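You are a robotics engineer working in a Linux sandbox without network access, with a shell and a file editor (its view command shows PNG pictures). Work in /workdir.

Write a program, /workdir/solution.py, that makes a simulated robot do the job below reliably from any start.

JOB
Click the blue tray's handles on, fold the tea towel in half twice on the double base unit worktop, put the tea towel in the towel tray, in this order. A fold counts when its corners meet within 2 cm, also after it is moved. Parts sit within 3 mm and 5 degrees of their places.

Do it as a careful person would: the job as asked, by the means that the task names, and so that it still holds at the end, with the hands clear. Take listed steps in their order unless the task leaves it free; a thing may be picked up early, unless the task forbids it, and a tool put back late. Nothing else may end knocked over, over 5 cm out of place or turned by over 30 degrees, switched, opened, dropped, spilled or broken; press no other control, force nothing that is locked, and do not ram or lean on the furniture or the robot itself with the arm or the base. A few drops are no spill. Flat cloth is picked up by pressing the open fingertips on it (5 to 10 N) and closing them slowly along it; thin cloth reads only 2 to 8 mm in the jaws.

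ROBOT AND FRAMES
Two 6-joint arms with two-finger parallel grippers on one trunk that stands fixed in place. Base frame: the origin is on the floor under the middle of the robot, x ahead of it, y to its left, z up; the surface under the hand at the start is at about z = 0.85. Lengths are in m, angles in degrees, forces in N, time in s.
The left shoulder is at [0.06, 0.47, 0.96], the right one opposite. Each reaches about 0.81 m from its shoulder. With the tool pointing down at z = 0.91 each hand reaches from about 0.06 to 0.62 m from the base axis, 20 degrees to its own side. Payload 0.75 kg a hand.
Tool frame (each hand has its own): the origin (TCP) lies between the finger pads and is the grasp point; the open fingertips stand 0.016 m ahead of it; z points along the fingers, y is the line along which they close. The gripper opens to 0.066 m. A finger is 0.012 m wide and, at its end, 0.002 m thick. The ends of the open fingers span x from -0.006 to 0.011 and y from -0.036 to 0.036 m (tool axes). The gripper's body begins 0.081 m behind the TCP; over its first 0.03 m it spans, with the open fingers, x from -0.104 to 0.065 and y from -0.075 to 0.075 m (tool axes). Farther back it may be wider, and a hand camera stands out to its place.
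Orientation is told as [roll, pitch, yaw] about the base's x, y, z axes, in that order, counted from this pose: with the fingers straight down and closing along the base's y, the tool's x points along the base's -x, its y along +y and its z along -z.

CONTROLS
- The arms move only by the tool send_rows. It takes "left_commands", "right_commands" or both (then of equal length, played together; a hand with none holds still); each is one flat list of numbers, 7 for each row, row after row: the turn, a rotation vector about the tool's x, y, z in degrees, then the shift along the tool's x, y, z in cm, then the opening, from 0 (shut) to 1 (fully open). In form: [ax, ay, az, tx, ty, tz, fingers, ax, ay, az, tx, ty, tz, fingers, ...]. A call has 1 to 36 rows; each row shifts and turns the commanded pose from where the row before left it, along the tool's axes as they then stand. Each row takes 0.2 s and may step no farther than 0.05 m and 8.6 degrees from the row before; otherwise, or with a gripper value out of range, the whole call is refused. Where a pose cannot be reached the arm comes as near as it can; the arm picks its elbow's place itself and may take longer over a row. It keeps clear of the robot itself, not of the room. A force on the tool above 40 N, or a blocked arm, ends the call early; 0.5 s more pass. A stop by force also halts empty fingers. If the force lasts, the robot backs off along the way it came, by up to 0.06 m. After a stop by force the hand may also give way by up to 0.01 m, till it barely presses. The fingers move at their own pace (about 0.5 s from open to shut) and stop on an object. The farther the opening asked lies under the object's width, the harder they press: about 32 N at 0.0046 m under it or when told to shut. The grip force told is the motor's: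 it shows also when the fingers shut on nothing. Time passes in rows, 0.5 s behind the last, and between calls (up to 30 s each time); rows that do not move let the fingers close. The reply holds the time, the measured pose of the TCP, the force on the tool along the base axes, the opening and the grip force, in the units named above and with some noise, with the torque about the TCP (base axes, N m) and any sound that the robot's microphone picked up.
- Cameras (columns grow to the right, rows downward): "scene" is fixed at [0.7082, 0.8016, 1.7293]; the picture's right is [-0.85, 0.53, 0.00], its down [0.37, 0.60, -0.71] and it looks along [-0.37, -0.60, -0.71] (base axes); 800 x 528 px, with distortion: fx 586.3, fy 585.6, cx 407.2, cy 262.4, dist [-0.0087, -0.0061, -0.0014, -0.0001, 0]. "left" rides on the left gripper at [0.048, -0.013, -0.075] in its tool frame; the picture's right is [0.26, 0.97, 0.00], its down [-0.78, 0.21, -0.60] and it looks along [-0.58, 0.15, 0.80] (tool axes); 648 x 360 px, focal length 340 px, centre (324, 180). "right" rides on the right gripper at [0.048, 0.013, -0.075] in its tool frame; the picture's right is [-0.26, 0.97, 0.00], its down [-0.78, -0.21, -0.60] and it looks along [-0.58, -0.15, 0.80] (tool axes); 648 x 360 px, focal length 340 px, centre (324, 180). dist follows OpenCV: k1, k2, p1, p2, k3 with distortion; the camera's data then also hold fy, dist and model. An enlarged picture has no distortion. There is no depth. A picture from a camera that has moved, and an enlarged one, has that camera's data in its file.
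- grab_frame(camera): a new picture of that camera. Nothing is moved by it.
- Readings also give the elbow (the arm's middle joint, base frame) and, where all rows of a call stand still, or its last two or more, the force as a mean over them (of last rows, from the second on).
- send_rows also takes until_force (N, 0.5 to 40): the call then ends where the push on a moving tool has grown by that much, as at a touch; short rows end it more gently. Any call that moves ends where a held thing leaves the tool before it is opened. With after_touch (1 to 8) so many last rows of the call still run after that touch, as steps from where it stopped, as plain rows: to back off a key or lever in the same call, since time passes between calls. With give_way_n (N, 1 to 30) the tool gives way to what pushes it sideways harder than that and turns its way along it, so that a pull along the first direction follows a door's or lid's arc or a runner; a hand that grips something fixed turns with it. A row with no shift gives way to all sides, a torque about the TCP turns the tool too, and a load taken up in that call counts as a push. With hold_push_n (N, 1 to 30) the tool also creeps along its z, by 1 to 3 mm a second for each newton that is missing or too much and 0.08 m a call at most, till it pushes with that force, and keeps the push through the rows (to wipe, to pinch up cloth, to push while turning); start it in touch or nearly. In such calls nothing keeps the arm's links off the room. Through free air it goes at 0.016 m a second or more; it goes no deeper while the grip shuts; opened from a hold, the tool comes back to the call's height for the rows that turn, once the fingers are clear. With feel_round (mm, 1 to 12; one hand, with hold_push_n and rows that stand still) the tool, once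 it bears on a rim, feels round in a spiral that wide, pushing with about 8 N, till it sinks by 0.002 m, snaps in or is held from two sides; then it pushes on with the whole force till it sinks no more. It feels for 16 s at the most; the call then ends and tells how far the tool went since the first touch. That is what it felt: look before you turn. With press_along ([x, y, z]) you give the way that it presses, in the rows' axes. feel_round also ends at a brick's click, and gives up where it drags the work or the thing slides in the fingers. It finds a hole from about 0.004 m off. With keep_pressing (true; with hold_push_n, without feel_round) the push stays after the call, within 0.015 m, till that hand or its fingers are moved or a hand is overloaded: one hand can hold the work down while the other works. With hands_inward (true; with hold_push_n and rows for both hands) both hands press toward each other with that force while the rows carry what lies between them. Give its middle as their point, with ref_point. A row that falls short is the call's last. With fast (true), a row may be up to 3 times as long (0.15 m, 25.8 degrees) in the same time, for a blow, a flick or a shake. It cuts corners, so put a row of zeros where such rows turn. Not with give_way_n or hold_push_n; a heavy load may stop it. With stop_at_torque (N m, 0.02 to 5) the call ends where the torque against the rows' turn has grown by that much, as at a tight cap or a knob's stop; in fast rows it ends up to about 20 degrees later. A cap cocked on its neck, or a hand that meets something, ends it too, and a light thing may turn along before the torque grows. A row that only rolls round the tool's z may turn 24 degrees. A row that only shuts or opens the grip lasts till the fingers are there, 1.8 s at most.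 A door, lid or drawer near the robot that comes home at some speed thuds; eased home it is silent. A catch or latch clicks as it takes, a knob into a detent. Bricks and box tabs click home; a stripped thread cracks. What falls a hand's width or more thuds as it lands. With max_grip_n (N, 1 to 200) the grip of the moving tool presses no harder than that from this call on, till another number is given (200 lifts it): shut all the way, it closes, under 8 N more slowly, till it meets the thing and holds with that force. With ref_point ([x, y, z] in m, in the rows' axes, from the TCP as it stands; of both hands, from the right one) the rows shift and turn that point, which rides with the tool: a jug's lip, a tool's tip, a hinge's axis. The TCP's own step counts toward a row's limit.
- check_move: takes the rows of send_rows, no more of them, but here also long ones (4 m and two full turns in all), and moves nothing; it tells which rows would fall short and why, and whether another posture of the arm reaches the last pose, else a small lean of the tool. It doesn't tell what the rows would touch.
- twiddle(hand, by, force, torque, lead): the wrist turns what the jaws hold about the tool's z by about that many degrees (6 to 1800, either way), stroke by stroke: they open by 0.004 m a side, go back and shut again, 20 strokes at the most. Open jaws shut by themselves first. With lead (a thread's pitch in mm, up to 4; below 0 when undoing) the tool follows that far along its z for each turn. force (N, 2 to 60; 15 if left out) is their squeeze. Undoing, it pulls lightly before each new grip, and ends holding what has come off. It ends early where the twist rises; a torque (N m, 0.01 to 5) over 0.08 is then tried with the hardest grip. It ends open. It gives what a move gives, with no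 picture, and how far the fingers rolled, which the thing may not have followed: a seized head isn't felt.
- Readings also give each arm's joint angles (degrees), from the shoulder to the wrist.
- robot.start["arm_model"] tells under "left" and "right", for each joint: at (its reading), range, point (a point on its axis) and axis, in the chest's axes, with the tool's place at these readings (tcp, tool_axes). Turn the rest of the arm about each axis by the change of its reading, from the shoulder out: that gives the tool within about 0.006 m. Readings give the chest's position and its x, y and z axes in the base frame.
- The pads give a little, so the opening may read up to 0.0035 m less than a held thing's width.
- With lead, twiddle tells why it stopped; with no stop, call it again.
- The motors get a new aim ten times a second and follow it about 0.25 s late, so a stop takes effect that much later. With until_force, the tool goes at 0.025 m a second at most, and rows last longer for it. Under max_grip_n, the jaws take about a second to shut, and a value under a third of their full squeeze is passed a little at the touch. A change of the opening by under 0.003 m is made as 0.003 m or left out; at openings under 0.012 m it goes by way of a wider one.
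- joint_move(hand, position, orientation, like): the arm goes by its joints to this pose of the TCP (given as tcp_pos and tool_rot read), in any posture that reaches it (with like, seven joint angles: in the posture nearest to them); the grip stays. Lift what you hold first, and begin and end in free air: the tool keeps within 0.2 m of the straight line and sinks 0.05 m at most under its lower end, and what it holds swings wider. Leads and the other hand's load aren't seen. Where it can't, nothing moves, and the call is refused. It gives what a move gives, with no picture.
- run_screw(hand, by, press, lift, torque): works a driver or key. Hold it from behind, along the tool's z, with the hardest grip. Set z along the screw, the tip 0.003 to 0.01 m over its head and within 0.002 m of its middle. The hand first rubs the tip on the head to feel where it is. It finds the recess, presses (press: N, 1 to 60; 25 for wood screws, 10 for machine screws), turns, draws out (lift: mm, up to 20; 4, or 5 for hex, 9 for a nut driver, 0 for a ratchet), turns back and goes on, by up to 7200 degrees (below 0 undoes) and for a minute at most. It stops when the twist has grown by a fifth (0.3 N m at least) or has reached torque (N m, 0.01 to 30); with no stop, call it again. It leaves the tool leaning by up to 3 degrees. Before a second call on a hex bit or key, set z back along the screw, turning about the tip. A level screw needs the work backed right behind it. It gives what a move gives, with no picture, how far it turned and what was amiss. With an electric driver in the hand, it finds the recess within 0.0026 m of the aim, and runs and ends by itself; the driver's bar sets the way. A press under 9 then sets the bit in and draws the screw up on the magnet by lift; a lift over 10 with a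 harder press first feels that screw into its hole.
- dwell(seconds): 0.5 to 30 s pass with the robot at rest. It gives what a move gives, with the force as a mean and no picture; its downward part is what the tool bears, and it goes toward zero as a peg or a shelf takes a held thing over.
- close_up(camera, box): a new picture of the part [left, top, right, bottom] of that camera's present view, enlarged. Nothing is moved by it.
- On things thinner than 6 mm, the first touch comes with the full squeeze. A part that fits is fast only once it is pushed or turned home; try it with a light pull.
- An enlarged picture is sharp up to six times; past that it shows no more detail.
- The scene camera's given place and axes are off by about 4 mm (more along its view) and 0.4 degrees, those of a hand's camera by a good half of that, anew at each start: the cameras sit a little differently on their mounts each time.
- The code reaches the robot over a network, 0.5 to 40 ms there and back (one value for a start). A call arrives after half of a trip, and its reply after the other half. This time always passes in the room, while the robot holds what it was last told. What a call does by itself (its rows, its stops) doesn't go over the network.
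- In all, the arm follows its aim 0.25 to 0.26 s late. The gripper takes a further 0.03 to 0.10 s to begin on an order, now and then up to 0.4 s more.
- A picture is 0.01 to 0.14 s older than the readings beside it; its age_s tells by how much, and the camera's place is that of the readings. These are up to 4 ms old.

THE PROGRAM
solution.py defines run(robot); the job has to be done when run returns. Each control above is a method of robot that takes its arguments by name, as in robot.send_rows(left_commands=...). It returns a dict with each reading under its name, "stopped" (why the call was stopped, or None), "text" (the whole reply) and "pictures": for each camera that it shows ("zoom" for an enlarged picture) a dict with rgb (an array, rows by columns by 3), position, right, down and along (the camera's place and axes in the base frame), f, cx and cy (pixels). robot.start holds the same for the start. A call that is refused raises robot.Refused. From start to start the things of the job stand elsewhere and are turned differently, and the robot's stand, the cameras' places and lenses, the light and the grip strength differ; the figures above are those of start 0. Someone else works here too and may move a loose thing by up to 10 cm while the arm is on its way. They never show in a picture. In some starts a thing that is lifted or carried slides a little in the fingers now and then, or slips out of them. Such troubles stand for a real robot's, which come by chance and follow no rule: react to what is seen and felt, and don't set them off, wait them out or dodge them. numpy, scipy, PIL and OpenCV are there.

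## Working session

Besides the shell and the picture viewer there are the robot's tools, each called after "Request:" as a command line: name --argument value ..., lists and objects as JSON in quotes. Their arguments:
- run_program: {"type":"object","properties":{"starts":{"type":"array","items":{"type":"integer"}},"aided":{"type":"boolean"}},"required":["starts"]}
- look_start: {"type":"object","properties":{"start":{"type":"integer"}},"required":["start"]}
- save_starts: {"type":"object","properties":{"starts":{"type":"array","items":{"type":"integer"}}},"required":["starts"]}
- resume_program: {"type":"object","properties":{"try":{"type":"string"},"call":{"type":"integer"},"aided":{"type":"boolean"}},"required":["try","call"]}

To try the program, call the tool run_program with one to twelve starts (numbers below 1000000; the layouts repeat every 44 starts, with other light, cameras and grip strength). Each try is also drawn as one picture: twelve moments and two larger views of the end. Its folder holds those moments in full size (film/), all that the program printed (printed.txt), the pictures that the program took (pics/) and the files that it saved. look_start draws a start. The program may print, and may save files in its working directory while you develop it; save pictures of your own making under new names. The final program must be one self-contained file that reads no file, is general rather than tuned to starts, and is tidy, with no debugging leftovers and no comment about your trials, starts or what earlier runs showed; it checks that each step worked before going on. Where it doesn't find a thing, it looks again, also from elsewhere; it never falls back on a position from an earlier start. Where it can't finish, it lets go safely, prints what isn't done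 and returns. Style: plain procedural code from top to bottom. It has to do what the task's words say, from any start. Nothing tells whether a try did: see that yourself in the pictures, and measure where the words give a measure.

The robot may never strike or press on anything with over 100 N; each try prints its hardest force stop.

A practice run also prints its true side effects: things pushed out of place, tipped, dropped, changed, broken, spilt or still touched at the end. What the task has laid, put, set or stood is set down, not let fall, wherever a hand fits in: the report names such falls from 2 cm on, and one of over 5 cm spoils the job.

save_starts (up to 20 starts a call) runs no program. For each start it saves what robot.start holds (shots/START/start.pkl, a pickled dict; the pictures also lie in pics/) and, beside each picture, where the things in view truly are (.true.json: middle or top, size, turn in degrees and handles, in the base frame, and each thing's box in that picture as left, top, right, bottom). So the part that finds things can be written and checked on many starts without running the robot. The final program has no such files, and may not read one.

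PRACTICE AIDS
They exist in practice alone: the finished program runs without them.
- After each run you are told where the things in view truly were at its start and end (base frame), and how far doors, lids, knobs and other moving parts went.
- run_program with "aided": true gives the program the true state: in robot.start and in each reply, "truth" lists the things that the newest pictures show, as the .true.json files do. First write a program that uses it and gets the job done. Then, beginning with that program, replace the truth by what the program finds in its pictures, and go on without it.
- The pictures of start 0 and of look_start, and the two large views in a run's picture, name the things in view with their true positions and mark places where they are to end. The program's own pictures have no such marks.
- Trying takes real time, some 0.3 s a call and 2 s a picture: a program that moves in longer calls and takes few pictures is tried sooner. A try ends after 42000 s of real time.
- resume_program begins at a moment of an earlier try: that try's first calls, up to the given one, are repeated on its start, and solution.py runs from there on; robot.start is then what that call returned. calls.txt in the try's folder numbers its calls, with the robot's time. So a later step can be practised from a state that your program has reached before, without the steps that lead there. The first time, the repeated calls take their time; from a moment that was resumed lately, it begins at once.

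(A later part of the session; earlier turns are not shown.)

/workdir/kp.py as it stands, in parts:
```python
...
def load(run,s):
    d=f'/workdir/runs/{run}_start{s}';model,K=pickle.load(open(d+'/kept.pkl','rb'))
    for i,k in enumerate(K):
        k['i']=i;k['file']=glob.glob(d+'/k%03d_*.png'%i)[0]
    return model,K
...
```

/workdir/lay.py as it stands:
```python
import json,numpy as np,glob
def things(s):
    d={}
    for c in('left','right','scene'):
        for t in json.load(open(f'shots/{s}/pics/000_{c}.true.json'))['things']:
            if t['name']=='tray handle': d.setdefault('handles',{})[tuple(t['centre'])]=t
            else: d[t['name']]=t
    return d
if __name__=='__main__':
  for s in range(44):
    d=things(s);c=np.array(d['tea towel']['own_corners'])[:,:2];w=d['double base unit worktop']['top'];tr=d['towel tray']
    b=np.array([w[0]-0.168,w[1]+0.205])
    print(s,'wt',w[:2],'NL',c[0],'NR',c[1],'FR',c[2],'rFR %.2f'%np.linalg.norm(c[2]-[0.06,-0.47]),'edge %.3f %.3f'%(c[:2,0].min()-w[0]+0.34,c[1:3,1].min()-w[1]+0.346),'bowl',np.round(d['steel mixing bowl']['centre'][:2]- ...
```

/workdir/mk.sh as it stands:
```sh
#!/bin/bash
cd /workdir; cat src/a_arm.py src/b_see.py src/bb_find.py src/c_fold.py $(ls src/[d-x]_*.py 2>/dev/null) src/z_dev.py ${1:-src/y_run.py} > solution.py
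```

```bash
cd /workdir && cat src/bb_find.py dry.py
```

```text
# ---------------------------------------------------------------- finding things
# A thing's shape is a list of convex parts, each given by its corners; its origin is the middle of its foot.

def block(xs, ys, zs):
    return np.array([[x, y, z] for x in xs for y in ys for z in zs])


def tray_shape():
    corners = [[i * (0.1062 + 0.0115 * np.cos(t)), j * (0.0935 + 0.0115 * np.sin(t)), z]
               for i in (1, -1) for j in (1, -1) for t in np.linspace(0, np.pi / 2, 4) for z in (0.001, 0.0396)]
    ledge = block([0.1157, 0.1377], [-0.03, 0.03], [0.0285, LEDGE])
    tongue = np.vstack([block([0.1252, 0.1308], [-0.02, 0.02], [LEDGE, 0.049]), block([0.1267, 0.1293], [-0.0185, 0.0185], [TONGUE_TOP])])
    return [np.array(corners)] + [part * [side, 1, 1] for side in (1, -1) for part in (ledge, tongue)]


def handle_shape():
    bend = [(0.0117 + 0.0093 * np.cos(t), 0.0329 + 0.0093 * np.sin(t), t) for t in np.linspace(0, np.pi / 2, 3)]
    half = [(0.021, 0.016, 0)] + bend
    t = np.linspace(0, 2 * np.pi, 12, endpoint=False)
    rings = [[0, y, z] + 0.0046 * np.c_[np.sin(t), np.cos(t) * np.cos(a), np.cos(t) * np.sin(a)]
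             for y, z, a in half + [(-y, z, np.pi - a) for y, z, a in half[::-1]]]
    return [block([-0.01, 0.01], [-0.0265, 0.0265], [0, 0.016])] + [np.vstack(pair) for pair in zip(rings, rings[1:])]


def stripe_shape():
    pieces = []
    for u0, u1, v0, v1 in STRIPES:
        u, v = (np.linspace(a, b, 11 if b - a == 1 else 2) for a, b in ((u0, u1), (v0, v1)))
        pieces += [cloth(*np.meshgrid(u[i:i + 2], v[j:j + 2])).reshape(4, 2) @ np.eye(2, 3) for i in range(len(u) - 1) for j in range(len(v) - 1)]
    return pieces


FLOOR, LEDGE, TONGUE_TOP, TONGUE_OUT = 0.004, 0.04, 0.052, 0.128
TRAY, HANDLE, TOWEL = tray_shape(), handle_shape(), stripe_shape()
CELL = 0.002


def shadow(points, place):
    """The spots of the worktop that the points hide from a camera at the place."""
    return place[:2] + (points - place)[:, :2] * (place[2] - TOP) / np.maximum(place[2] - points[:, 2:], 0.005)


def placed(shape, frame):
    return [frame[0] + part @ frame[1].T for part in shape]


def from_above(view, values, middle, radius):
    """The picture's values on a grid of the worktop: rows go along x, columns along y."""
    steps = np.arange(-round(radius / CELL), round(radius / CELL) + 1) * CELL
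    pixels = project(view[0], flat(middle) + np.stack(np.meshgrid(steps, steps, [0], indexing='ij'), -1)[:, :, 0], view[1])
    return cv2.remap(np.float32(values), np.float32(pixels), None, cv2.INTER_LINEAR)


def drawn(view, parts, middle, radius):
    """The cells of such a grid that the parts cover."""
    half = round(radius / CELL)
    cover = np.zeros((2 * half + 1,) * 2, np.float32)
    for part in parts:
        cells = (shadow(part, view[1][0]) - middle[:2])[:, ::-1] / CELL + half
        cv2.fillConvexPoly(cover, cv2.convexHull(np.int32(cells * 16)), 1, shift=4)
    return cover


def search(view, evidence, shape, size, middle, yaws):
    """The pose at which the shape covers the most evidence."""
    found = []
    for yaw in yaws:
        cover = drawn(view, placed(shape, (middle, turn(UP, yaw))), middle, size)
        score = cv2.filter2D(evidence, -1, cover, borderType=cv2.BORDER_CONSTANT)
        cell = np.array(np.unravel_index(score.argmax(), score.shape))
        found.append((score.max(), (middle + np.r_[cell - len(score) // 2, 0] * CELL, turn(UP, yaw))))
    return max(found, key=lambda one: one[0])[1]


def outline(shape, frame, place, step):
    """Points of the shape's outline as seen from the place, and the way that it runs at each, in the shape's axes."""
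    hulls, points, runs, owners = [], [], [], []
    for owner, part in enumerate(shape):
        spots = np.float32(shadow(frame[0] + part @ frame[1].T, place))
        order = cv2.convexHull(spots, returnPoints=False)[:, 0]
        hulls.append(spots[order])
        for a, b in zip(part[order], np.roll(part[order], -1, 0)):
            count = round(np.linalg.norm(b - a) / step)
            points += [a + (b - a) * (i + 0.5) / count for i in range(count)]
            runs += [b - a] * count
            owners += [owner] * count
    points, runs = np.array(points), np.array(runs)
    spots, free = shadow(frame[0] + points @ frame[1].T, place), np.ones(len(points), bool)
    for owner, hull in enumerate(hulls):
        side, off = np.roll(hull, -1, 0) - hull, spots[:, None] - hull
        free &= ((side[:, 0] * off[..., 1] - side[:, 1] * off[..., 0]).min(1) <= 0) | (np.array(owners) == owner)
    return points[free], runs[free]


def evened(picture):
    """The picture's colours, scaled so that the deep blue in it is of a set lightness."""
    rgb = cv2.GaussianBlur(np.float32(picture['rgb']), (0, 0), 0.7)
    deep = rgb[..., 2][rgb[..., 2] > 2 * rgb[..., 0] + 12]
    return rgb * 130 / np.median(deep) if len(deep) > 500 else rgb


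def borders(rgb, pixels, normals, reach, blue_inside):
    """How far along each outward normal the nearest border between deep blue and grey lies, or nan."""
    steps = np.arange(-reach - 3, reach + 3.1, 0.5)
    lines = cv2.remap(rgb, np.float32(pixels[:, None] + steps[:, None] * normals[:, None]), None, cv2.INTER_LINEAR, borderMode=cv2.BORDER_REPLICATE)
    blue = (lines[..., 2] - lines[..., 0]) / (lines[..., 2] + lines[..., 0] + 25)
    inner, outer = np.s_[:, :-12], np.s_[:, 12:]
    deep, grey = (inner, outer) if blue_inside else (outer, inner)
    change = np.linalg.norm(lines[:, 2:] - lines[:, :-2], axis=2)
    before, here, after = change[:, 4:-6], change[:, 5:-5], change[:, 6:-4]
    fits = (blue[deep] > 0.25) & (blue[deep] - blue[grey] > 0.14) & (lines.max(2)[grey] > 45) & (here >= before) & (here > after) & (here > 5)
    merit = fits * np.sqrt(here) * np.exp(-0.5 * (steps[6:-6] / reach) ** 2)
    offsets = steps[6:-6] + 0.25 * (before - after) / np.minimum(before - 2 * here + after, -1e-6)
    return np.where(fits.any(1), offsets[np.arange(len(pixels)), merit.argmax(1)], np.nan)


def fit_outline(view, shape, frame, spread, pivot=np.zeros(3)):
    """Shift and turn the frame about its pivot, by about the spread, till the shape's outline fits the picture.

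    Gives the frame and the share of the outline in view that fits."""
    picture, camera = view
    rgb = evened(picture)
    scale = picture['f'] / np.linalg.norm(frame[0] + frame[1] @ pivot - camera[0])

    def moved(change):
        R = Rot.from_rotvec(change[3:] * spread[3:]).as_matrix()
        return within(frame, (change[:3] * spread[:3] + pivot - R @ pivot, R))

    def seen(points, change):
        return project(picture, placed([points], moved(change))[0], camera)

    change = np.zeros(6)
    for reach in np.geomspace(max(4, 2.5 * spread[:3].max() * scale), 3, 6).round():
        points, runs = outline(shape, moved(change), camera[0], 0.003 if shape is TRAY else 0.0015)
        pixels = seen(points, change)
        inside = ((pixels > 4) & (pixels < np.array(rgb.shape[1::-1]) - 5)).all(1)
        if shape is TRAY:
            inside &= points[:, 2] > 0.025  # lower down, the steel mirrors the blue
        if inside.sum() < 15:
            return frame, 0.
        points, pixels = points[inside], pixels[inside]
        normals = (seen(points + 0.01 * runs[inside], change) - pixels)[:, ::-1] * [-1, 1]
        normals /= np.linalg.norm(normals, axis=1, keepdims=True) + 1e-12
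        offsets = borders(rgb, pixels, normals, reach, shape is TRAY)
        found = np.isfinite(offsets)

        def off(change):
            return (((seen(points, change) - pixels) * normals).sum(1) - offsets)[found]

        def misfit(change):
            miss = off(change) / max(0.7, reach / 5)
            return np.r_[np.sign(miss) * np.sqrt(np.log1p(miss ** 2) * 0.5), change]

        change = least_squares(misfit, change, max_nfev=15).x
    dev_outline(view, shape, moved(change), (pixels + offsets[:, None] * normals)[found], np.sum(np.abs(off(change)) < 1.5) / len(points))  #DEV
    return moved(change), np.sum(np.abs(off(change)) < 1.5) / len(points)


def spread_of(shift, spin, height=1e-6, tilt=1e-4):
    return np.r_[shift, shift, height, np.radians([tilt, tilt, spin])]


def blue_or_grey(view, middle, radius):
    """From above: 1 where the picture is deep blue, -1 where it is grey, 0 where it is too dark to tell."""
    blue, light = colours(view[0])
    return from_above(view, np.clip((blue - 0.24) / 0.08, -1, 1) * (light > 25), middle, radius)


def spot_towel(view, middle, radius):
    blue, light = colours(view[0])
    stripes = from_above(view, np.clip(blue, 0, 0.3) * (light > 30), middle, radius)
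    stripes = cv2.morphologyEx(stripes, cv2.MORPH_TOPHAT, np.ones((9, 9)))
    return search(view, stripes - cv2.GaussianBlur(stripes, (0, 0), 6), TOWEL, 0.25, flat(middle) + PLY * UP, range(-45, 46, 3))


def spot_tray(view, middle, radius):
    return search(view, blue_or_grey(view, middle, radius), TRAY, 0.22, flat(middle), range(0, 180, 4))


def fit_tray(view, guess):
    away = unit(guess[0] - view[1][0])
    fits = [fit_outline(view, TRAY, (guess[0] + shift * away, turn(UP, spin) @ guess[1]), spread_of(0.006, 3)) for spin in (0, 90) for shift in (0, 0.015, 0.03)]
    return max(fits, key=lambda fit: fit[1])


def loose_handle(view, tray):
    """The best seen of the handles that stand in the tray, or None."""
    def cover(shape, frame):
        return drawn(view, placed(shape, frame), tray[0], 0.22)

    inside = cover([block([-0.112, 0.112], [-0.099, 0.099], [LEDGE])], tray) > sum(cover(HANDLE, seat) for seat in seats(tray))
    evidence = np.float32(np.where(inside, -blue_or_grey(view, tray[0], 0.22), -0.5))
    for _ in range(3):
        handle, share = fit_outline(view, HANDLE, search(view, evidence, HANDLE, 0.08, tray[0] + FLOOR * UP, range(0, 180, 6)), spread_of(0.003, 5))
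        log('   handle', round(share, 2))  #DEV
        if share > 0.45:
            return handle
        evidence[cover(HANDLE, handle) > 0] = -1
    return None


def seats(tray):
    return [within(tray, (np.array([side * TONGUE_OUT, 0, LEDGE]), np.eye(3))) for side in (1, -1)]


def find_towel(robot):
    middle, radius = np.array([0.48, 0.08, TOP]), 0.42
    towel = spot_towel(scene_view(robot, middle, radius), middle, radius)
    return locate(scene_view(robot, towel[0], 0.28), towel, np.zeros(2), everywhere, 0.008, 2)


def find_tray(robot):
    middle, radius = np.array([0.42, -0.3, TOP]), 0.38
    guess = spot_tray(scene_view(robot, middle, radius), middle, radius)
    view = scene_view(robot, guess[0], 0.2)
    return *fit_tray(view, guess), view
"""Kinematic dry run: no physics, checks reach, row limits and clearances."""
import pickle,sys,os,json,numpy as np,importlib,traceback
from scipy.spatial.transform import Rotation as Rot
from scipy.spatial import cKDTree
import lay
class Refused(Exception): pass
def inverse(S,h,p,R,q):
    q,read,J=S.follow(h,np.array(q,float),(p,R));lim=np.array(S.state['arm_model'][h]['range'])
    if np.linalg.norm(read[0]-p)>1e-3 or (q<lim[:,0]-1e-6).any() or (q>lim[:,1]+1e-6).any(): return None
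    return q
def grid(*r,s=0.012): return np.stack(np.meshgrid(*[np.linspace(a,b,max(2,int((b-a)/s)+1)) for a,b in r]),-1).reshape(-1,3)
BODY=np.vstack([grid((-.025,.025),(-.075,.075),(-.115,-.081)),grid((.02,.065),(-.03,.03),(-.11,-.065)),grid((-.112,-.03),(-.04,.04),(-.135,-.08)),grid((-.035,.035),(-.035,.035),(-.24,-.11))])
def cloud(p,R,g):
    f=[[x*(1 if z>-.02 else 2),s*(g*.033+(0.003 if z>-0.01 else 0.015)),z] for s in(1,-1) for x in(-.006,.011) for z in np.linspace(-.08,.0155,9)]
    return np.vstack([BODY,f])@R.T+p
class Dry:
    Refused=Refused
    def __init__(s,start,S):
        os.chdir('/workdir');s.S=S;s.start=pickle.load(open(f'/workdir/shots/{start%44}/start.pkl','rb'));s.T=lay.things(start%44)
        s.start['truth']=list(v for k,v in s.T.items() if k!='handles')+list(s.T.get('handles',{}).values())
        s.r={k:v for k,v in s.start.items() if k not in('pictures',)};s.r['stopped']=None;s.r['text']='';s.n=0;s.g={'left':1,'right':1};s.worst={};s.true={}
        w=np.array(s.T['double base unit worktop']['top']);s.w=w
        s.bowl=w[:2]+[-0.168,0.205];s.caddy=w[:2]+[0.132,0.195];s.roll=w[:2]+[0.252,-0.035];s.kettle=w[:2]+[0.112,-0.535]
        t=s.T['towel tray'];s.tray=np.array(t['centre']),S.turn(S.UP,t['yaw'])
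    def note(s,kind,d,lim):
        if d<lim:
            k=(kind,s.where)
            s.worst[k]=min(s.worst.get(k,9),d)
    def send_rows(s,**k):
        S=s.S;s.n+=1;s.r['text']=''
        s.where='#%d '%s.n+'/'.join('%s:%d'%(f.name,f.lineno) for f in traceback.extract_stack() if f.filename.endswith('solution.py') and f.name not in('send','play','move','run','jaws')) or 'run'
        cur={h:[np.array(s.r[h+'_tcp_pos']),Rot.from_euler('xyz',s.r[h+'_tool_rot'],degrees=True).as_matrix()@S.DOWN,np.array(s.r[h+'_joint angles'])] for h in S.HANDS}
        rows={h:np.reshape(k[h+'_commands'],(-1,7)) for h in S.HANDS if h+'_commands' in k};n=len(list(rows.values())[0]);assert n<=36
        for i in range(n):
            for h in rows:
                row=rows[h][i];p,R,q=cur[h]
                if np.linalg.norm(row[:3])>8.6 or np.linalg.norm(row[3:6])>5 or not 0<=row[6]<=1: print('ROW LIMIT',s.where,h,row)
                p=p+R@row[3:6]/100
                if 'feel_edge' in s.where and p[2]<0.86 and p[0]>s.w[0]-0.35-0.011: s.lag=p[0]-(s.w[0]-0.35-0.011)
                else: s.lag=0
                R=R@Rot.from_rotvec(row[:3],degrees=True).as_matrix();s.g[h]=row[6]
                q2=inverse(S,h,p,R,q)
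                if q2 is None or q2[3]>168: s.note('UNREACHABLE '+h,-1,0)
                else: s.note('singular '+h,(abs(q2[5])-8)/1000,0.011);q=q2
                cur[h]=[p,R,q]
            C={h:cloud(*cur[h][:2],s.g[h]) for h in S.HANDS}
            s.note('hands',cKDTree(C['left']).query(C['right'])[0].min(),0.02)
            for h in rows:
                c=C[h]
                for name,ctr,r,top in(('bowl',s.bowl,0.125,0.974),('caddy',s.caddy,0.12,1.045),('roll',s.roll,0.06,1.08),('kettle',s.kettle,0.072,1.07)):
                    rr=r if name!='bowl' else 0.125*np.sqrt(np.clip(0.25+0.75*(c[:,2]-0.85)/0.124,0.01,1))
                    s.note(name+' '+h,np.maximum(np.linalg.norm(c[:,:2]-ctr,axis=1)-rr,c[:,2]-top).min(),0.02)
                if 'handle' not in s.where and 'click' not in s.where:
                    if 'lay_in' in s.where: c=c[:len(BODY)]
                    l=(c-s.tray[0])@s.tray[1];s.note('tray '+h,np.minimum(np.max([np.abs(l[:,0])-.118,np.abs(l[:,1])-.105,c[:,2]-.89],0),np.max([np.abs(l[:,0])-.138,np.abs(l[:,1])-.03,c[:,2]-.937],0)).min(),0.02)
                b=c[:len(BODY)];s.note('top '+h,np.maximum(b[:,2]-0.85,s.w[0]-0.35-b[:,0]).min(),0.015)
        if str(s.n) in os.environ.get('DRAW','').split(','):
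            import cv2
            im=np.full((600,900,3),255,np.uint8);px=lambda p:(int(450-p[1]*1000),int(750-p[0]*1000))
            cv2.circle(im,px(s.bowl),125,(0,0,0));cv2.line(im,px([s.w[0]-.35,1]),px([s.w[0]-.35,-1]),(0,0,0))
            for a,b in((.118,.105),(.138,.03)): cv2.polylines(im,[np.array([px(s.tray[0]+s.tray[1]@[i*a,j*b,0]) for i,j in((1,1),(1,-1),(-1,-1),(-1,1))])],True,(255,0,0))
            for h in S.HANDS:
                for p in sorted(C[h],key=lambda p:-p[2]):
                    t=np.clip((p[2]-.85)/.2,0,1);cv2.circle(im,px(p),2,(int(200*t),int(200*t),255) if h=='left' else (int(200*t),160,int(200*t)),-1)
            cv2.putText(im,s.where,(5,20),0,.6,(0,0,0));cv2.imwrite('/workdir/v/dry%d.png'%s.n,im)
        for h in rows:
            p,R,q=cur[h];s.r[h+'_tcp_pos']=list(p);s.r[h+'_tool_rot']=list(Rot.from_matrix(R@S.DOWN).as_euler('xyz',degrees=True));s.r[h+'_joint angles']=list(q);s.r[h+'_grip_width']=max(0.019 if 'handle' in s.where or 'click' in s.where else 0.002,s.g[h]*0.066);s.true[h]=list(p)
        s.r['time']+=0.5+0.2*n
        if s.lag:
            p,R,q=cur['right'];p=p-[s.lag,0,0];return dict(s.r,right_tcp_pos=list(p))
        return dict(s.r)
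    def grab_frame(s,**k): return dict(s.r,pictures=s.start['pictures'])
    def close_up(s,**k): return dict(s.r,pictures={'zoom':s.start['pictures']['scene']})
def stub(S,rb):
    tt=rb.T['towel tray'];tray=np.r_[tt['centre'][:2],0.85],S.turn(S.UP,tt['yaw']);H=list(rb.T['handles'].values())
    S.find_towel=lambda r:(S.true_layer(np.array(rb.T['tea towel']['own_corners'])),1.);S.find_tray=lambda r:(tray,1.,None)
    def lh(v,t):
        if H: h=H.pop();return np.r_[h['centre'][:2],0.854],S.turn(S.UP,h['yaw'])
    S.loose_handle=lh;S.fit_outline=lambda v,sh,f,*a:(f,1.)
    S.keep=lambda *a:None;S.locate=lambda view,layer,*a:(layer,1.);S.match_stripes=lambda p,c,*a:(c,1.);S.finger_mount=lambda h,p:S.mount[h];S.FRICTION=S.FRICTION*0;S.STIFF=S.STIFF*1e3
if __name__=='__main__':
    for st in map(int,sys.argv[1:]):
        os.chdir('/workdir');import solution;importlib.reload(solution);rb=Dry(st,solution);stub(solution,rb)
        if hasattr(solution,'dry_stub'): solution.dry_stub(rb)
        os.makedirs(f'/tmp/d_start{st}',exist_ok=True);os.chdir(f'/tmp/d_start{st}');solution.run(rb);print('--',st,'calls',rb.n,'t %.0f'%rb.r['time'])
        W={}
        import re
        for (kind,where),d in rb.worst.items():
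            k=kind,re.sub(r':\d+','',where.split(' ',1)[1]);W[k]=min(W.get(k,(9,'')),(d,where.split()[0]))
        print('   ','; '.join('%s %.0f %s %s'%(k[0],d*1000,n,k[1]) for k,(d,n) in W.items() if d<float(os.environ.get('LIM',0.012))))
```

```bash
cd /workdir && ./mk.sh && time python3 dry.py 0 14 19 35 7 40 58 79; cat lay.py | head -40
```

```text
-- 0 calls 124 t 222
    singular left 10 #87 fold_again/face_edge; singular left 10 #90 fold_again/scoop; singular left -1 #94 fold_again/carry_over; hands 1 #108 slide; tray right -12 #108 slide; hands 5 #105 park; tray right -7 #121 lay_in_tray
-- 14 calls 124 t 225
    tray right 11 #9 feel_edge; tray right -18 #103 slide; tray right 7 #75 fold_once/carry_over; tray right -1 #77 fold_once/lay_down; singular left 8 #87 fold_again/face_edge; singular left 10 #90 fold_again/scoop; singular left -3 #94 fold_again/carry_over; tray right 5 #96 fold_again/lay_down; hands 2 #101 slide; hands 5 #110 park; tray right -7 #122 lay_in_tray
-- 19 calls 128 t 226
    singular left 6 #6 calibrate; tray right 8 #80 fold_once/lay_down; singular left 4 #91 fold_again/face_edge; singular right 10 #91 fold_again/face_edge; singular left 4 #94 fold_again/scoop; singular right 7 #94 fold_again/scoop; singular left 9 #97 fold_again; singular right 11 #97 fold_again; singular left 1 #98 fold_again/carry_over; tray right 3 #98 fold_again/carry_over; tray right 9 #101 fold_again/lay_down; hands 1 #110 slide; tray right -2 #107 slide; hands 5 #109 park; tray right -7 #125 lay_in_tray
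-- 35 calls 124 t 224
    kettle right 3 #35 click_on; singular left 11 #87 fold_again/face_edge; singular left 10 #90 fold_again/scoop; singular left 1 #94 fold_again/carry_over; tray right 9 #96 fold_again/lay_down; hands 1 #108 slide; hands 5 #105 park; tray right -7 #121 lay_in_tray
-- 7 calls 128 t 223
    bowl left 10 #8 calibrate; bowl left 1 #79 fold_once/carry_over; bowl left -0 #80 fold_once/lay_down; tray right 11 #80 fold_once/lay_down; singular left 4 #91 fold_again/face_edge; singular right 10 #91 fold_again/face_edge; singular left 4 #94 fold_again/scoop; singular right 7 #94 fold_again/scoop; singular left 9 #97 fold_again; singular right 11 #97 fold_again; singular left 1 #98 fold_again/carry_over; bowl left 9 #102 fold_again/lay_down; hands 1 #110 slide; hands 5 #109 park; tray right -7 #125 lay_in_tray; UNREACHABLE right -1000 #125 lay_in_tray
-- 40 calls 128 t 224
    bowl left 3 #79 fold_once/carry_over; bowl left 5 #80 fold_once/lay_down; singular left 4 #91 fold_again/face_edge; singular right 10 #91 fold_again/face_edge; singular left 4 #94 fold_again/scoop; singular right 7 #94 fold_again/scoop; singular left 9 #97 fold_again; singular right 11 #97 fold_again; singular left 1 #98 fold_again/carry_over; bowl left 9 #102 fold_again/lay_down; hands 1 #110 slide; hands 5 #109 park; tray right -7 #125 lay_in_tray; UNREACHABLE right -1000 #125 lay_in_tray; UNREACHABLE right -1000 #128 park
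-- 58 calls 114 t 217
    tray right 11 #9 feel_edge; tray right -18 #93 slide; tray right 3 #65 fold_once/carry_over; tray right 2 #66 fold_once/lay_down; singular left 8 #77 fold_again/face_edge; singular left 10 #80 fold_again/scoop; singular left -3 #84 fold_again/carry_over; tray right 5 #86 fold_again/lay_down; hands 2 #91 slide; hands 5 #100 park
-- 79 calls 114 t 217
    kettle right 3 #30 click_on; singular left 11 #77 fold_again/face_edge; singular left 10 #80 fold_again/scoop; singular left 1 #84 fold_again/carry_over; tray right 9 #86 fold_again/lay_down; hands 1 #98 slide; hands 5 #95 park
import json,numpy as np,glob
def things(s):
    d={}
    for c in('left','right','scene'):
        for t in json.load(open(f'shots/{s}/pics/000_{c}.true.json'))['things']:
            if t['name']=='tray handle': d.setdefault('handles',{})[tuple(t['centre'])]=t
            else: d[t['name']]=t
    return d
if __name__=='__main__':
  for s in range(44):
    d=things(s);c=np.array(d['tea towel']['own_corners'])[:,:2];w=d['double base unit worktop']['top'];tr=d['towel tray']
    b=np.array([w[0]-0.168,w[1]+0.205])
    print(s,'wt',w[:2],'NL',c[0],'NR',c[1],'FR',c[2],'rFR %.2f'%np.linalg.norm(c[2]-[0.06,-0.47]),'edge %.3f %.3f'%(c[:2,0].min()-w[0]+0.34,c[1:3,1].min()-w[1]+0.346),'bowl',np.round(d['steel mixing bowl']['centre'][:2]-b,2) if 'steel mixing bowl' in d else '-','tray',tr['centre'][:2],tr['yaw'])
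real	0m44.505s
user	0m44.524s
sys	0m0.140s
```

```bash
cd /workdir && ls runs | tail -14; cat runs/022_start0/log.txt | cut -c1-260 | head -90; nproc
```

```text
021_start341
021_start51
022_start0
022_start102
022_start123
022_start135
022_start14
022_start172
022_start205
022_start239
022_start290
022_start341
022_start51
022_start63
0.0 P {'round': 0, 'flop': 0.005, 'flop2': 0.005, 'lag2': 0.006, 'across': 92, 'over2': 0.016, 'side': 30, 'tilt3': 15, 'roll3': 25, 'spots': {'left': array([-0.06,  0.1 ]), 'right': array([-0.08 , -0.115])}}
2.4 offset [2, 1, 0] 0.9984051036682615
19.8 cal left 7
19.8 cal right 7
19.8 calibrated True
34.6    feel 0.232 r err [1, 1, 1] F [-1, -5, 0] w 0.0000 
35.3    feel 0.244 r err [0, 1, 1] F [0, -5, 2] w 0.0000 
36.1    feel 0.256 r err [-8, 3, 1] F [-3, -8, 2] w 0.0000 
38.2 EDGE -1
42.6    handle 0.66
42.6 TRAY 0.99 [391, -274, 850] 92.8 [382, -309, 854] [([0.385, -0.274, 0.876], -87.0, 0), ([0.372, -0.219, 0.877], -91.0, 0), ([0.377, -0.309, 0.877], -83.0, 0)]
46.2 HANDLE 1.0 vs scene [-5, 0, -2] yaw -0.2
50.4    gripped r err [0, -2, -2] F [3, 0, 7] w 0.0187 
51.1 HELD 0.71 [5, 0, 20] vs expected [0, 0, 0] [-0.5 -0.1  0.1]
52.8 TONGUE 0.5 [0, 6, -2] [ 0.3  0.  -0.1] held 0.7 [0, 0, 0]
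54.5 TONGUE 0.23 [0, 0, 0] [-0.  0. -0.] held 0.24 [0, 0, 0]
55.6    seat [-1, -1, 16] [-0.0, -2.0, 2.0] w 0.0187 -> 0.005 2
56.7    seat [0, 1, 2] [1.0, 0.0, 1.0] w 0.0187 -> 0.001 8
57.7    seat [0, 0, 0] [2.0, -1.0, 14.0] w 0.0187 -> 0 16
58.6    seat [0, 0, 0] [-1.0, -0.0, 20.0] w 0.0187 -> 0 24
59.6    seat [0, 0, 0] [0.0, -1.0, 24.0] w 0.0187 -> 0 32
60.6    seat [0, 0, 0] [-1.0, -2.0, 30.0] NO CLICK 
66.2    handle 0.67
66.2 TRAY 0.8 [391, -275, 850] 92.9 [378, -221, 854] [([0.385, -0.275, 0.876], -87.0, 0), ([0.373, -0.22, 0.877], -91.0, 0), ([0.391, -0.403, 0.913], -87.0, 0)]
70.2 HANDLE 1.0 vs scene [-4, 0, -2] yaw 0.1
74.3    gripped r err [2, -2, 1] F [2, 0, 6] w 0.0191 
75.1 HELD 0.71 [6, 0, 23] vs expected [0, 0, -1] [-0.5  0.3  0.3]
76.6 TONGUE 0.42 [0, 4, -1] [ 0.1  0.  -0.3] held 0.74 [0, 0, 0]
78.3 TONGUE 0.38 [0, -1, 0] [ 0.  -0.   0.2] held 0.5 [0, 0, 0]
79.4    seat [3, -1, 14] [-0.0, -0.0, 1.0] w 0.0191 -> 0.005 2
80.5    seat [0, 2, 3] [1.0, 1.0, 2.0] w 0.0191 -> 0.001 8
81.7    seat [0, 1, 1] [1.0, 1.0, 14.0] w 0.0191 -> 0 16
82.8    seat [0, 1, 0] [-0.0, -0.0, 19.0] w 0.0191 -> 0 24
83.7    seat [0, 1, 0] [0.0, -0.0, 25.0] w 0.0191 -> 0 32
84.7    seat [0, 1, 0] [1.0, 0.0, 31.0] NO CLICK 
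91.5    handle 0.0
91.5    handle 0.0
91.5    handle 0.0
91.5 TRAY 0.8 [391, -275, 850] 93.0 None [([0.385, -0.275, 0.876], -87.0, 0), ([0.378, -0.147, 0.913], -87.0, 0), ([0.391, -0.403, 0.913], -87.0, 0)]
108.8 SLID 0.99 [17, 18] true [16, 16] z [-4, -8]
113.3 LOOK take1 left 1.0 vs scene [-2, 1, 0] vs truth [-3, 1, 6]
113.3 LOOK take1 right 0.89 vs scene [-1, 0, 1] vs truth [-2, -1, 11]
115.7    under l err [-2, -2, -2] F [-2, 4, 1] w 0.0659 r err [2, 0, -1] F [-1, -4, 2] w 0.0657 
117.3    lifted l err [-1, 2, -1] F [0, 0, -2] w 0.0659 r err [-1, -3, -4] F [0, 1, -4] w 0.0657 
121.7    shut l err [-1, -1, -1] F [0, -1, 2] w 0.0016 r err [1, -1, 2] F [0, 2, 2] w 0.0018 
122.8 TAB1 left 0.99 plain [-22, 16] taut [-8, 17] true (tool) [16, 2, -9] drawn [-9, -2] [-13, -2]
122.8 TAB1 right 0.99 plain [-24, -14] taut [-12, -15] true (tool) [4, 1, -17] drawn [-13, -1] [-19, -3]
127.7 LOOK land1 left 0.72 moved [-4, -7, 0] vs truth [2, -7, 1] w 0.0016
127.7 LOOK land1 right 0.93 moved [-4, -1, 0] vs truth [-1, 0, 0] w 0.0016
139.3 RES1 left miss [21, -4, 0] aimed [12, 6] tip-low [2, -18, 10] tab [2, 14, 12] hand [2, -1] low moved [-2, 0] [0, 0] [0, 0]
139.3 RES1 right miss [-6, 10, 3] aimed [-12, 7] tip-low [-30, 23, 8] tab [1, -7, 18] hand [0, 0] low moved [3, 1] [1, -1] [0, 0]
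139.3 LOOK strip left 0.99 vs rigid [0, -3, 0] vs truth [4, 0, 3] under [7, -8, 3]
139.3 LOOK strip right 0.95 vs rigid [5, 6, 0] vs truth [2, -2, -1] under [2, 1, 2]
156.6 TURNED 0.81 0.92 off [[14, -8, 0], [3, -9, 0]] true over [6, 15] z [2, -6] pairs [-3, -22, 0] [9, 6, 8]
171.3 TURNED 0.81 0.92 off [[-1, 0, 0], [4, 0, 0]] true over [18, 22] z [-5, -18] pairs [-5, -21, 0] [4, 5, 13]
184.8 TURNED 0.83 0.93 off [[0, 2, 0], [2, 2, 0]] true over [18, 20] z [-5, -19] pairs [-4, -22, 0] [2, 6, 14]
190.0 LOOK take2 left 0.95 vs scene [-4, -1, -1] vs truth [-4, -2, 8] under [-10, -1, 22]
190.0 LOOK take2 right 0.9 vs scene [-4, -1, 0] vs truth [-2, -2, 9] under [-7, -2, 23]
190.0    far end 1.0 vs rigid [-10, 0, 0] vs truth [4, -1, 3]
192.8    under l err [-1, 0, -2] F [-1, 2, 3] w 0.0661 r err [-2, -1, 1] F [-1, -4, 1] w 0.0659 
194.6    lifted l err [-1, 0, -2] F [0, -3, -2] w 0.0661 r err [0, -2, -5] F [-1, 1, -3] w 0.0659 
199.2    shut l err [1, -1, 1] F [0, -2, 2] w 0.0025 r err [0, 0, 3] F [0, -1, 0] w 0.0027 
200.3 TAB2 0.99 plain [-27, -15, 0] far end lag [2, 6, 0] free length 337 true (tool) [[-3, 2, -16], [12, 2, -3]] far vs truth [3, -1] under [-4, -4]
206.3 LOOK land2 0.93 moved [-1, -1, 1] vs truth [-2, -3, 4] w 0.0023 0.0027
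222.5 RES2 max 29 [[6,-10,-6],[0,2,1],[-13,-2,12],[7,10,-6]] miss [-13, 0, 12] tip-low [-29, 16, 13] tab [[-1, -5, 16], [-2, -10, -2]] hand [1, 2] low moved [3, 2] [2, -1] [1, 0]
222.5 PACKET 0.97 [21, -9, -11]
235.6 BROUGHT 0.99 [3, 5, 0] max 30 [[8,-9,-6],[0,2,1],[-13,-3,12],[7,11,-6]] [22, -6, -11]
243.3    under r err [1, 0, 1] F [-1, -6, 0] w 0.0661 
244.7    lifted r err [-2, -2, -6] F [0, 0, -3] w 0.0661 
249.2    shut r err [4, 2, 5] F [1, 1, 2] w 0.0032 
252.6 HANG max 44 [[-7,-6,-13],[-1,-1,6],[10,-13,17],[-1,20,-10]] [21, -5, -161] w 0.0032
257.8 DIP max 58 [[-5,-11,-10],[4,-3,7],[19,-7,19],[-20,20,-16]] [-18, -58, 26]
262.9    laid r err [-1, -4, 6] F [1, 0, 4] w 0.0032 
262.9 LAID max 44 [[9,-15,-5],[8,1,0],[2,-8,10],[-18,20,-5]] [-33, -64, 6]
270.9 END max 44 [[8,-14,-5],[8,1,0],[1,-8,10],[-18,21,-5]] [-63, -52, 10]
2
```

```bash
cd /workdir && python3 -c "
import pickle
s=pickle.load(open('shots/0/start.pkl','rb'))
for h in ('left','right'): print(s['arm_model'][h]['range'], s['arm_model'][h]['at'])
"; ls runs | awk -F_ '{print $1}' | uniq -c | tr '\n' ' '; cat exp016.py | head -40; grep -h "RES2\|BROUGHT" runs/022*/log.txt | cut -c1-150
```

```text
[[-175.0, 175.0], [-104.0, 70.0], [0.0, 0.0], [2.0, 178.0], [-175.0, 175.0], [-105.0, 126.0], [-175.0, 175.0]] [62.5, 31.1, 0.0, 44.2, 0.07, 105.99, 62.2]
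[[-175.0, 175.0], [-104.0, 70.0], [0.0, 0.0], [2.0, 178.0], [-175.0, 175.0], [-105.0, 126.0], [-175.0, 175.0]] [16.19, -0.72, 0.0, 84.26, -0.1, 97.45, 16.07]
      1 004       1 005       1 006       1 007       2 008       3 009       6 010       1 011       8 012       8 013      12 014       8 015      12 016       6 017       6 018       8 019       8 020       8 021      12 022 
SIDE = {'left': 1, 'right': -1}


def drape(robot, held, start, n, length, tag):
    """held: offsets and axes by hand. Hang the cloth, lay its free end at start and half of it along n."""
    def leg(x, z): return {h: reaching(h, flat(start) + o + x * n + z * UP, R) for h, (o, R) in held.items()}
    mid = flat(np.mean([tip(h) for h in held], 0))
    up = lambda x, z: {h: reaching(h, mid + o + x * n + z * UP, R) for h, (o, R) in held.items()}
    move(robot, up(0, 0.05), up(0.02, 0.18), leg(-0.02, length + 0.03), rest=1); show('up' + tag); snap(robot, 'up' + tag, start + 0.1 * UP)
    run = length * 0.56
    move(robot, leg(-0.03, length - 0.005), leg(0.01, length - 0.02), leg(run, length - run - 0.01), step=0.03); show('half' + tag)
    return snap(robot, 'half' + tag, start + 0.07 * n)


def land(robot, goal, n, tag, outward):
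    def leg(x, z): return {h: reaching(h, P + x * n + z * UP, R) for h, (P, R) in goal.items()}
    move(robot, leg(0.06, 0.085), leg(0.02, 0.05), step=0.025)
    for h in goal: robot.grab_frame(camera=h)
    move(robot, leg(0.003, 0.035), leg(0, 0.024), step=0.012)
    lag = {h: (aim[h][0] - pose(h)[0], aim[h][1] @ pose(h)[1].T) for h in goal}; show('above' + tag); snap(robot, 'above' + tag, goal['left'][0] / 2 + goal['right'][0] / 2)
    G = leg(0, 0)
    move(robot, {h: (G[h][0] + lag[h][0], lag[h][1] @ G[h][1]) for h in goal}, step=0.012); show('down' + tag)
    rel = {h: tip(h) for h in goal}
    move(robot, {h: (aim[h][0] + outward[h] / 2, aim[h][1], 0.45) for h in goal}, {h: (aim[h][0] + outward[h] + 0.002 * UP, aim[h][1], 0.45) for h in goal}, {h: (aim[h][0] + outward[h] + 0.002 * UP, aim[h][1], 0.45) for h in goal}, {h: (aim[h][0] + outward[h] + 0.05 * UP - 0.02 * aim[h][1][:, 2], aim[h][1]) for h in goal}, step=0.025)
    return rel


def slide(robot, points, before, after):
    """Move the cloth, pressed at the points, from one (place, heading) to another."""
    spin = (after[1] - before[1] + 180) % 360 - 180
    def at(h, s, z):
        P = before[0] + (after[0] - before[0]) * np.sin(s * np.pi / 2) + turn(UP, spin * s) @ (points[h] - before[0])
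        out = unit(P - SHOULDER[h])
        return reaching(h, P + z * UP, turn(np.cross(out, UP), 22) @ lean(heading(out) + spin * (s - 0.5), 0))
    move(robot, {h: (*at(h, 0, 0.07), 0.) for h in points}, {h: at(h, 0, 0.02) for h in points})
    move(robot, *[{h: pressed(h, *at(h, s, 0.003), 5) for h in points} for s in np.r_[0, np.linspace(0, 1, 15)]], step=0.03); show('slid')
    snap(robot, 'slid', after[0])
    move(robot, {h: reaching(h, tip(h) + 0.06 * UP, aim[h][1]) for h in points})

222.5 RES2 max 29 [[6,-10,-6],[0,2,1],[-13,-2,12],[7,10,-6]] miss [-13, 0, 12] tip-low [-29, 16, 13] tab [[-1, -5, 16], [-2, -10, -2]] hand [1, 2] low
235.6 BROUGHT 0.99 [3, 5, 0] max 30 [[8,-9,-6],[0,2,1],[-13,-3,12],[7,11,-6]] [22, -6, -11]
206.2 RES2 max 39 [[19,-8,-4],[-11,4,0],[-17,-1,10],[10,4,-6]] miss [-28, 4, 10] tip-low [-42, 28, 24] tab [[0, -7, 10], [-3, -14, 2]] hand [-3, 9] lo
218.7 BROUGHT 0.92 [4, 0, 0] max 40 [[20,-5,-4],[-11,2,0],[-17,-3,10],[10,5,-6]] [13, -5, -9]
193.5 RES2 max 21 [[5,-9,-4],[-2,10,2],[-2,-6,6],[0,5,-5]] miss [-4, 4, 9] tip-low [-19, 24, 12] tab [[-1, -6, 5], [-3, -20, 11]] hand [-1, 1] low mov
206.3 BROUGHT 1.0 [5, 7, 0] max 21 [[6,-9,-4],[-3,9,2],[-1,-6,6],[0,5,-5]] [-1, -3, -4]
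221.2 RES2 max 28 [[6,-8,-6],[9,6,-2],[-10,4,14],[-5,-1,-7]] miss [-1, 9, 13] tip-low [-23, 19, 12] tab [[1, -2, 22], [-3, -9, -2]] hand [2, 1] low mo
234.2 BROUGHT 0.91 [2, 0, 0] max 29 [[7,-8,-6],[8,7,-2],[-11,3,14],[-5,-1,-7]] [28, -6, -14]
207.5 RES2 max 38 [[18,-10,-3],[-14,9,2],[-15,-3,3],[11,3,-4]] miss [-29, 6, 6] tip-low [-39, 32, 20] tab [[-3, -7, 6], [-4, -18, 11]] hand [-1, 8] lo
219.9 BROUGHT 0.88 [4, 2, 0] max 38 [[19,-6,-3],[-16,7,2],[-15,-5,3],[11,5,-4]] [2, -4, 0]
190.6 RES2 max 16 [[3,-7,-4],[0,8,2],[3,-5,5],[-5,5,-4]] miss [2, 3, 8] tip-low [-23, 19, 14] tab [[1, -5, 12], [0, -17, 17]] hand [1, 2] low moved [1
202.4 BROUGHT 0.97 [4, -3, 0] max 16 [[3,-7,-4],[0,7,2],[4,-5,5],[-6,4,-4]] [-1, -5, -2]
200.0 RES2 max 20 [[4,-11,-4],[0,6,2],[1,-1,5],[-4,7,-4]] miss [0, 5, 8] tip-low [-24, 16, 14] tab [[0, 2, 12], [-2, -3, 18]] hand [0, 1] low moved [3
212.5 BROUGHT 1.0 [2, 1, 0] max 20 [[4,-11,-4],[-2,7,2],[2,-1,5],[-5,7,-4]] [-2, -3, -2]
230.1 RES2 max 28 [[7,-9,-7],[6,2,1],[-11,1,12],[-1,7,-7]] miss [-5, 3, 14] tip-low [-25, 19, 14] tab [[1, -7, 17], [-2, -11, -4]] hand [0, 3] low mov
241.9 BROUGHT 0.99 [6, -2, 0] max 28 [[8,-9,-7],[6,3,1],[-11,0,12],[-3,6,-7]] [27, -5, -12]
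181.3 RES2 max 20 [[5,-9,-4],[-2,8,2],[0,-4,4],[-2,5,-4]] miss [-3, 4, 7] tip-low [-28, 18, 14] tab [[1, -2, 11], [-1, -12, 17]] hand [1, 2] low moved
193.6 BROUGHT 0.97 [5, -2, 0] max 19 [[6,-8,-4],[-3,8,2],[-1,-3,4],[-3,5,-4]] [1, -5, -1]
210.4 RES2 max 22 [[4,-11,-6],[4,2,1],[-6,0,9],[-2,8,-6]] miss [-2, 2, 11] tip-low [-22, 15, 11] tab [[-1, -5, 17], [-3, -10, 3]] hand [0, 1] low move
222.9 BROUGHT 1.0 [5, -3, 0] max 22 [[6,-10,-6],[4,3,1],[-7,0,9],[-3,8,-6]] [20, -5, -8]
204.5 RES2 max 379 [[-98,0,46],[55,206,-23],[52,-39,-19],[-10,-167,-5]] miss [108, 167, -42] tip-low [289, 41, 819] tab [[-180, 248, -862], [-183, 3, 
217.5 BROUGHT 0.0 [0, 0, 0] max 379 [[-98,0,46],[55,206,-23],[52,-39,-19],[-10,-167,-5]] [111, 15, 853]
210.9 RES2 max 22 [[6,-7,-6],[4,8,0],[-8,-3,10],[-2,3,-6]] miss [-4, 5, 11] tip-low [-26, 18, 13] tab [[1, -2, 18], [-5, -17, 4]] hand [1, 0] low move
223.4 BROUGHT 0.93 [1, -2, 0] max 21 [[6,-8,-5],[4,8,1],[-8,-4,10],[-2,3,-5]] [18, -4, -8]
```

```bash
cd /workdir && for s in 172 205 290 123; do echo == $s; t=$(grep RES2 runs/022_start$s/log.txt | cut -d' ' -f1); grep -n -B1 -A1 " $t" runs/022_start$s/calls.txt | cut -c1-110 | head -8; done; head -3 runs/022_start172/calls.txt | cut -c1-200
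```

```text
== 172
153-153 186.2 s send_rows
154:154 190.6 s send_rows
155:155 190.6 s close_up
156-156 190.7 s close_up
== 205
155-155 195.6 s send_rows
156:156 200.0 s send_rows
157:157 200.0 s close_up
158-158 200.1 s close_up
== 290
148-148 176.9 s send_rows
149:149 181.3 s send_rows
150:150 181.3 s close_up
151:151 181.3 s close_up
152-152 185.0 s send_rows
== 123
148-148 189.1 s send_rows
149:149 193.5 s send_rows
150:150 193.5 s close_up
151-151 193.6 s close_up
1 2.4 s send_rows
2 2.4 s close_up
3 2.8 s close_up
```

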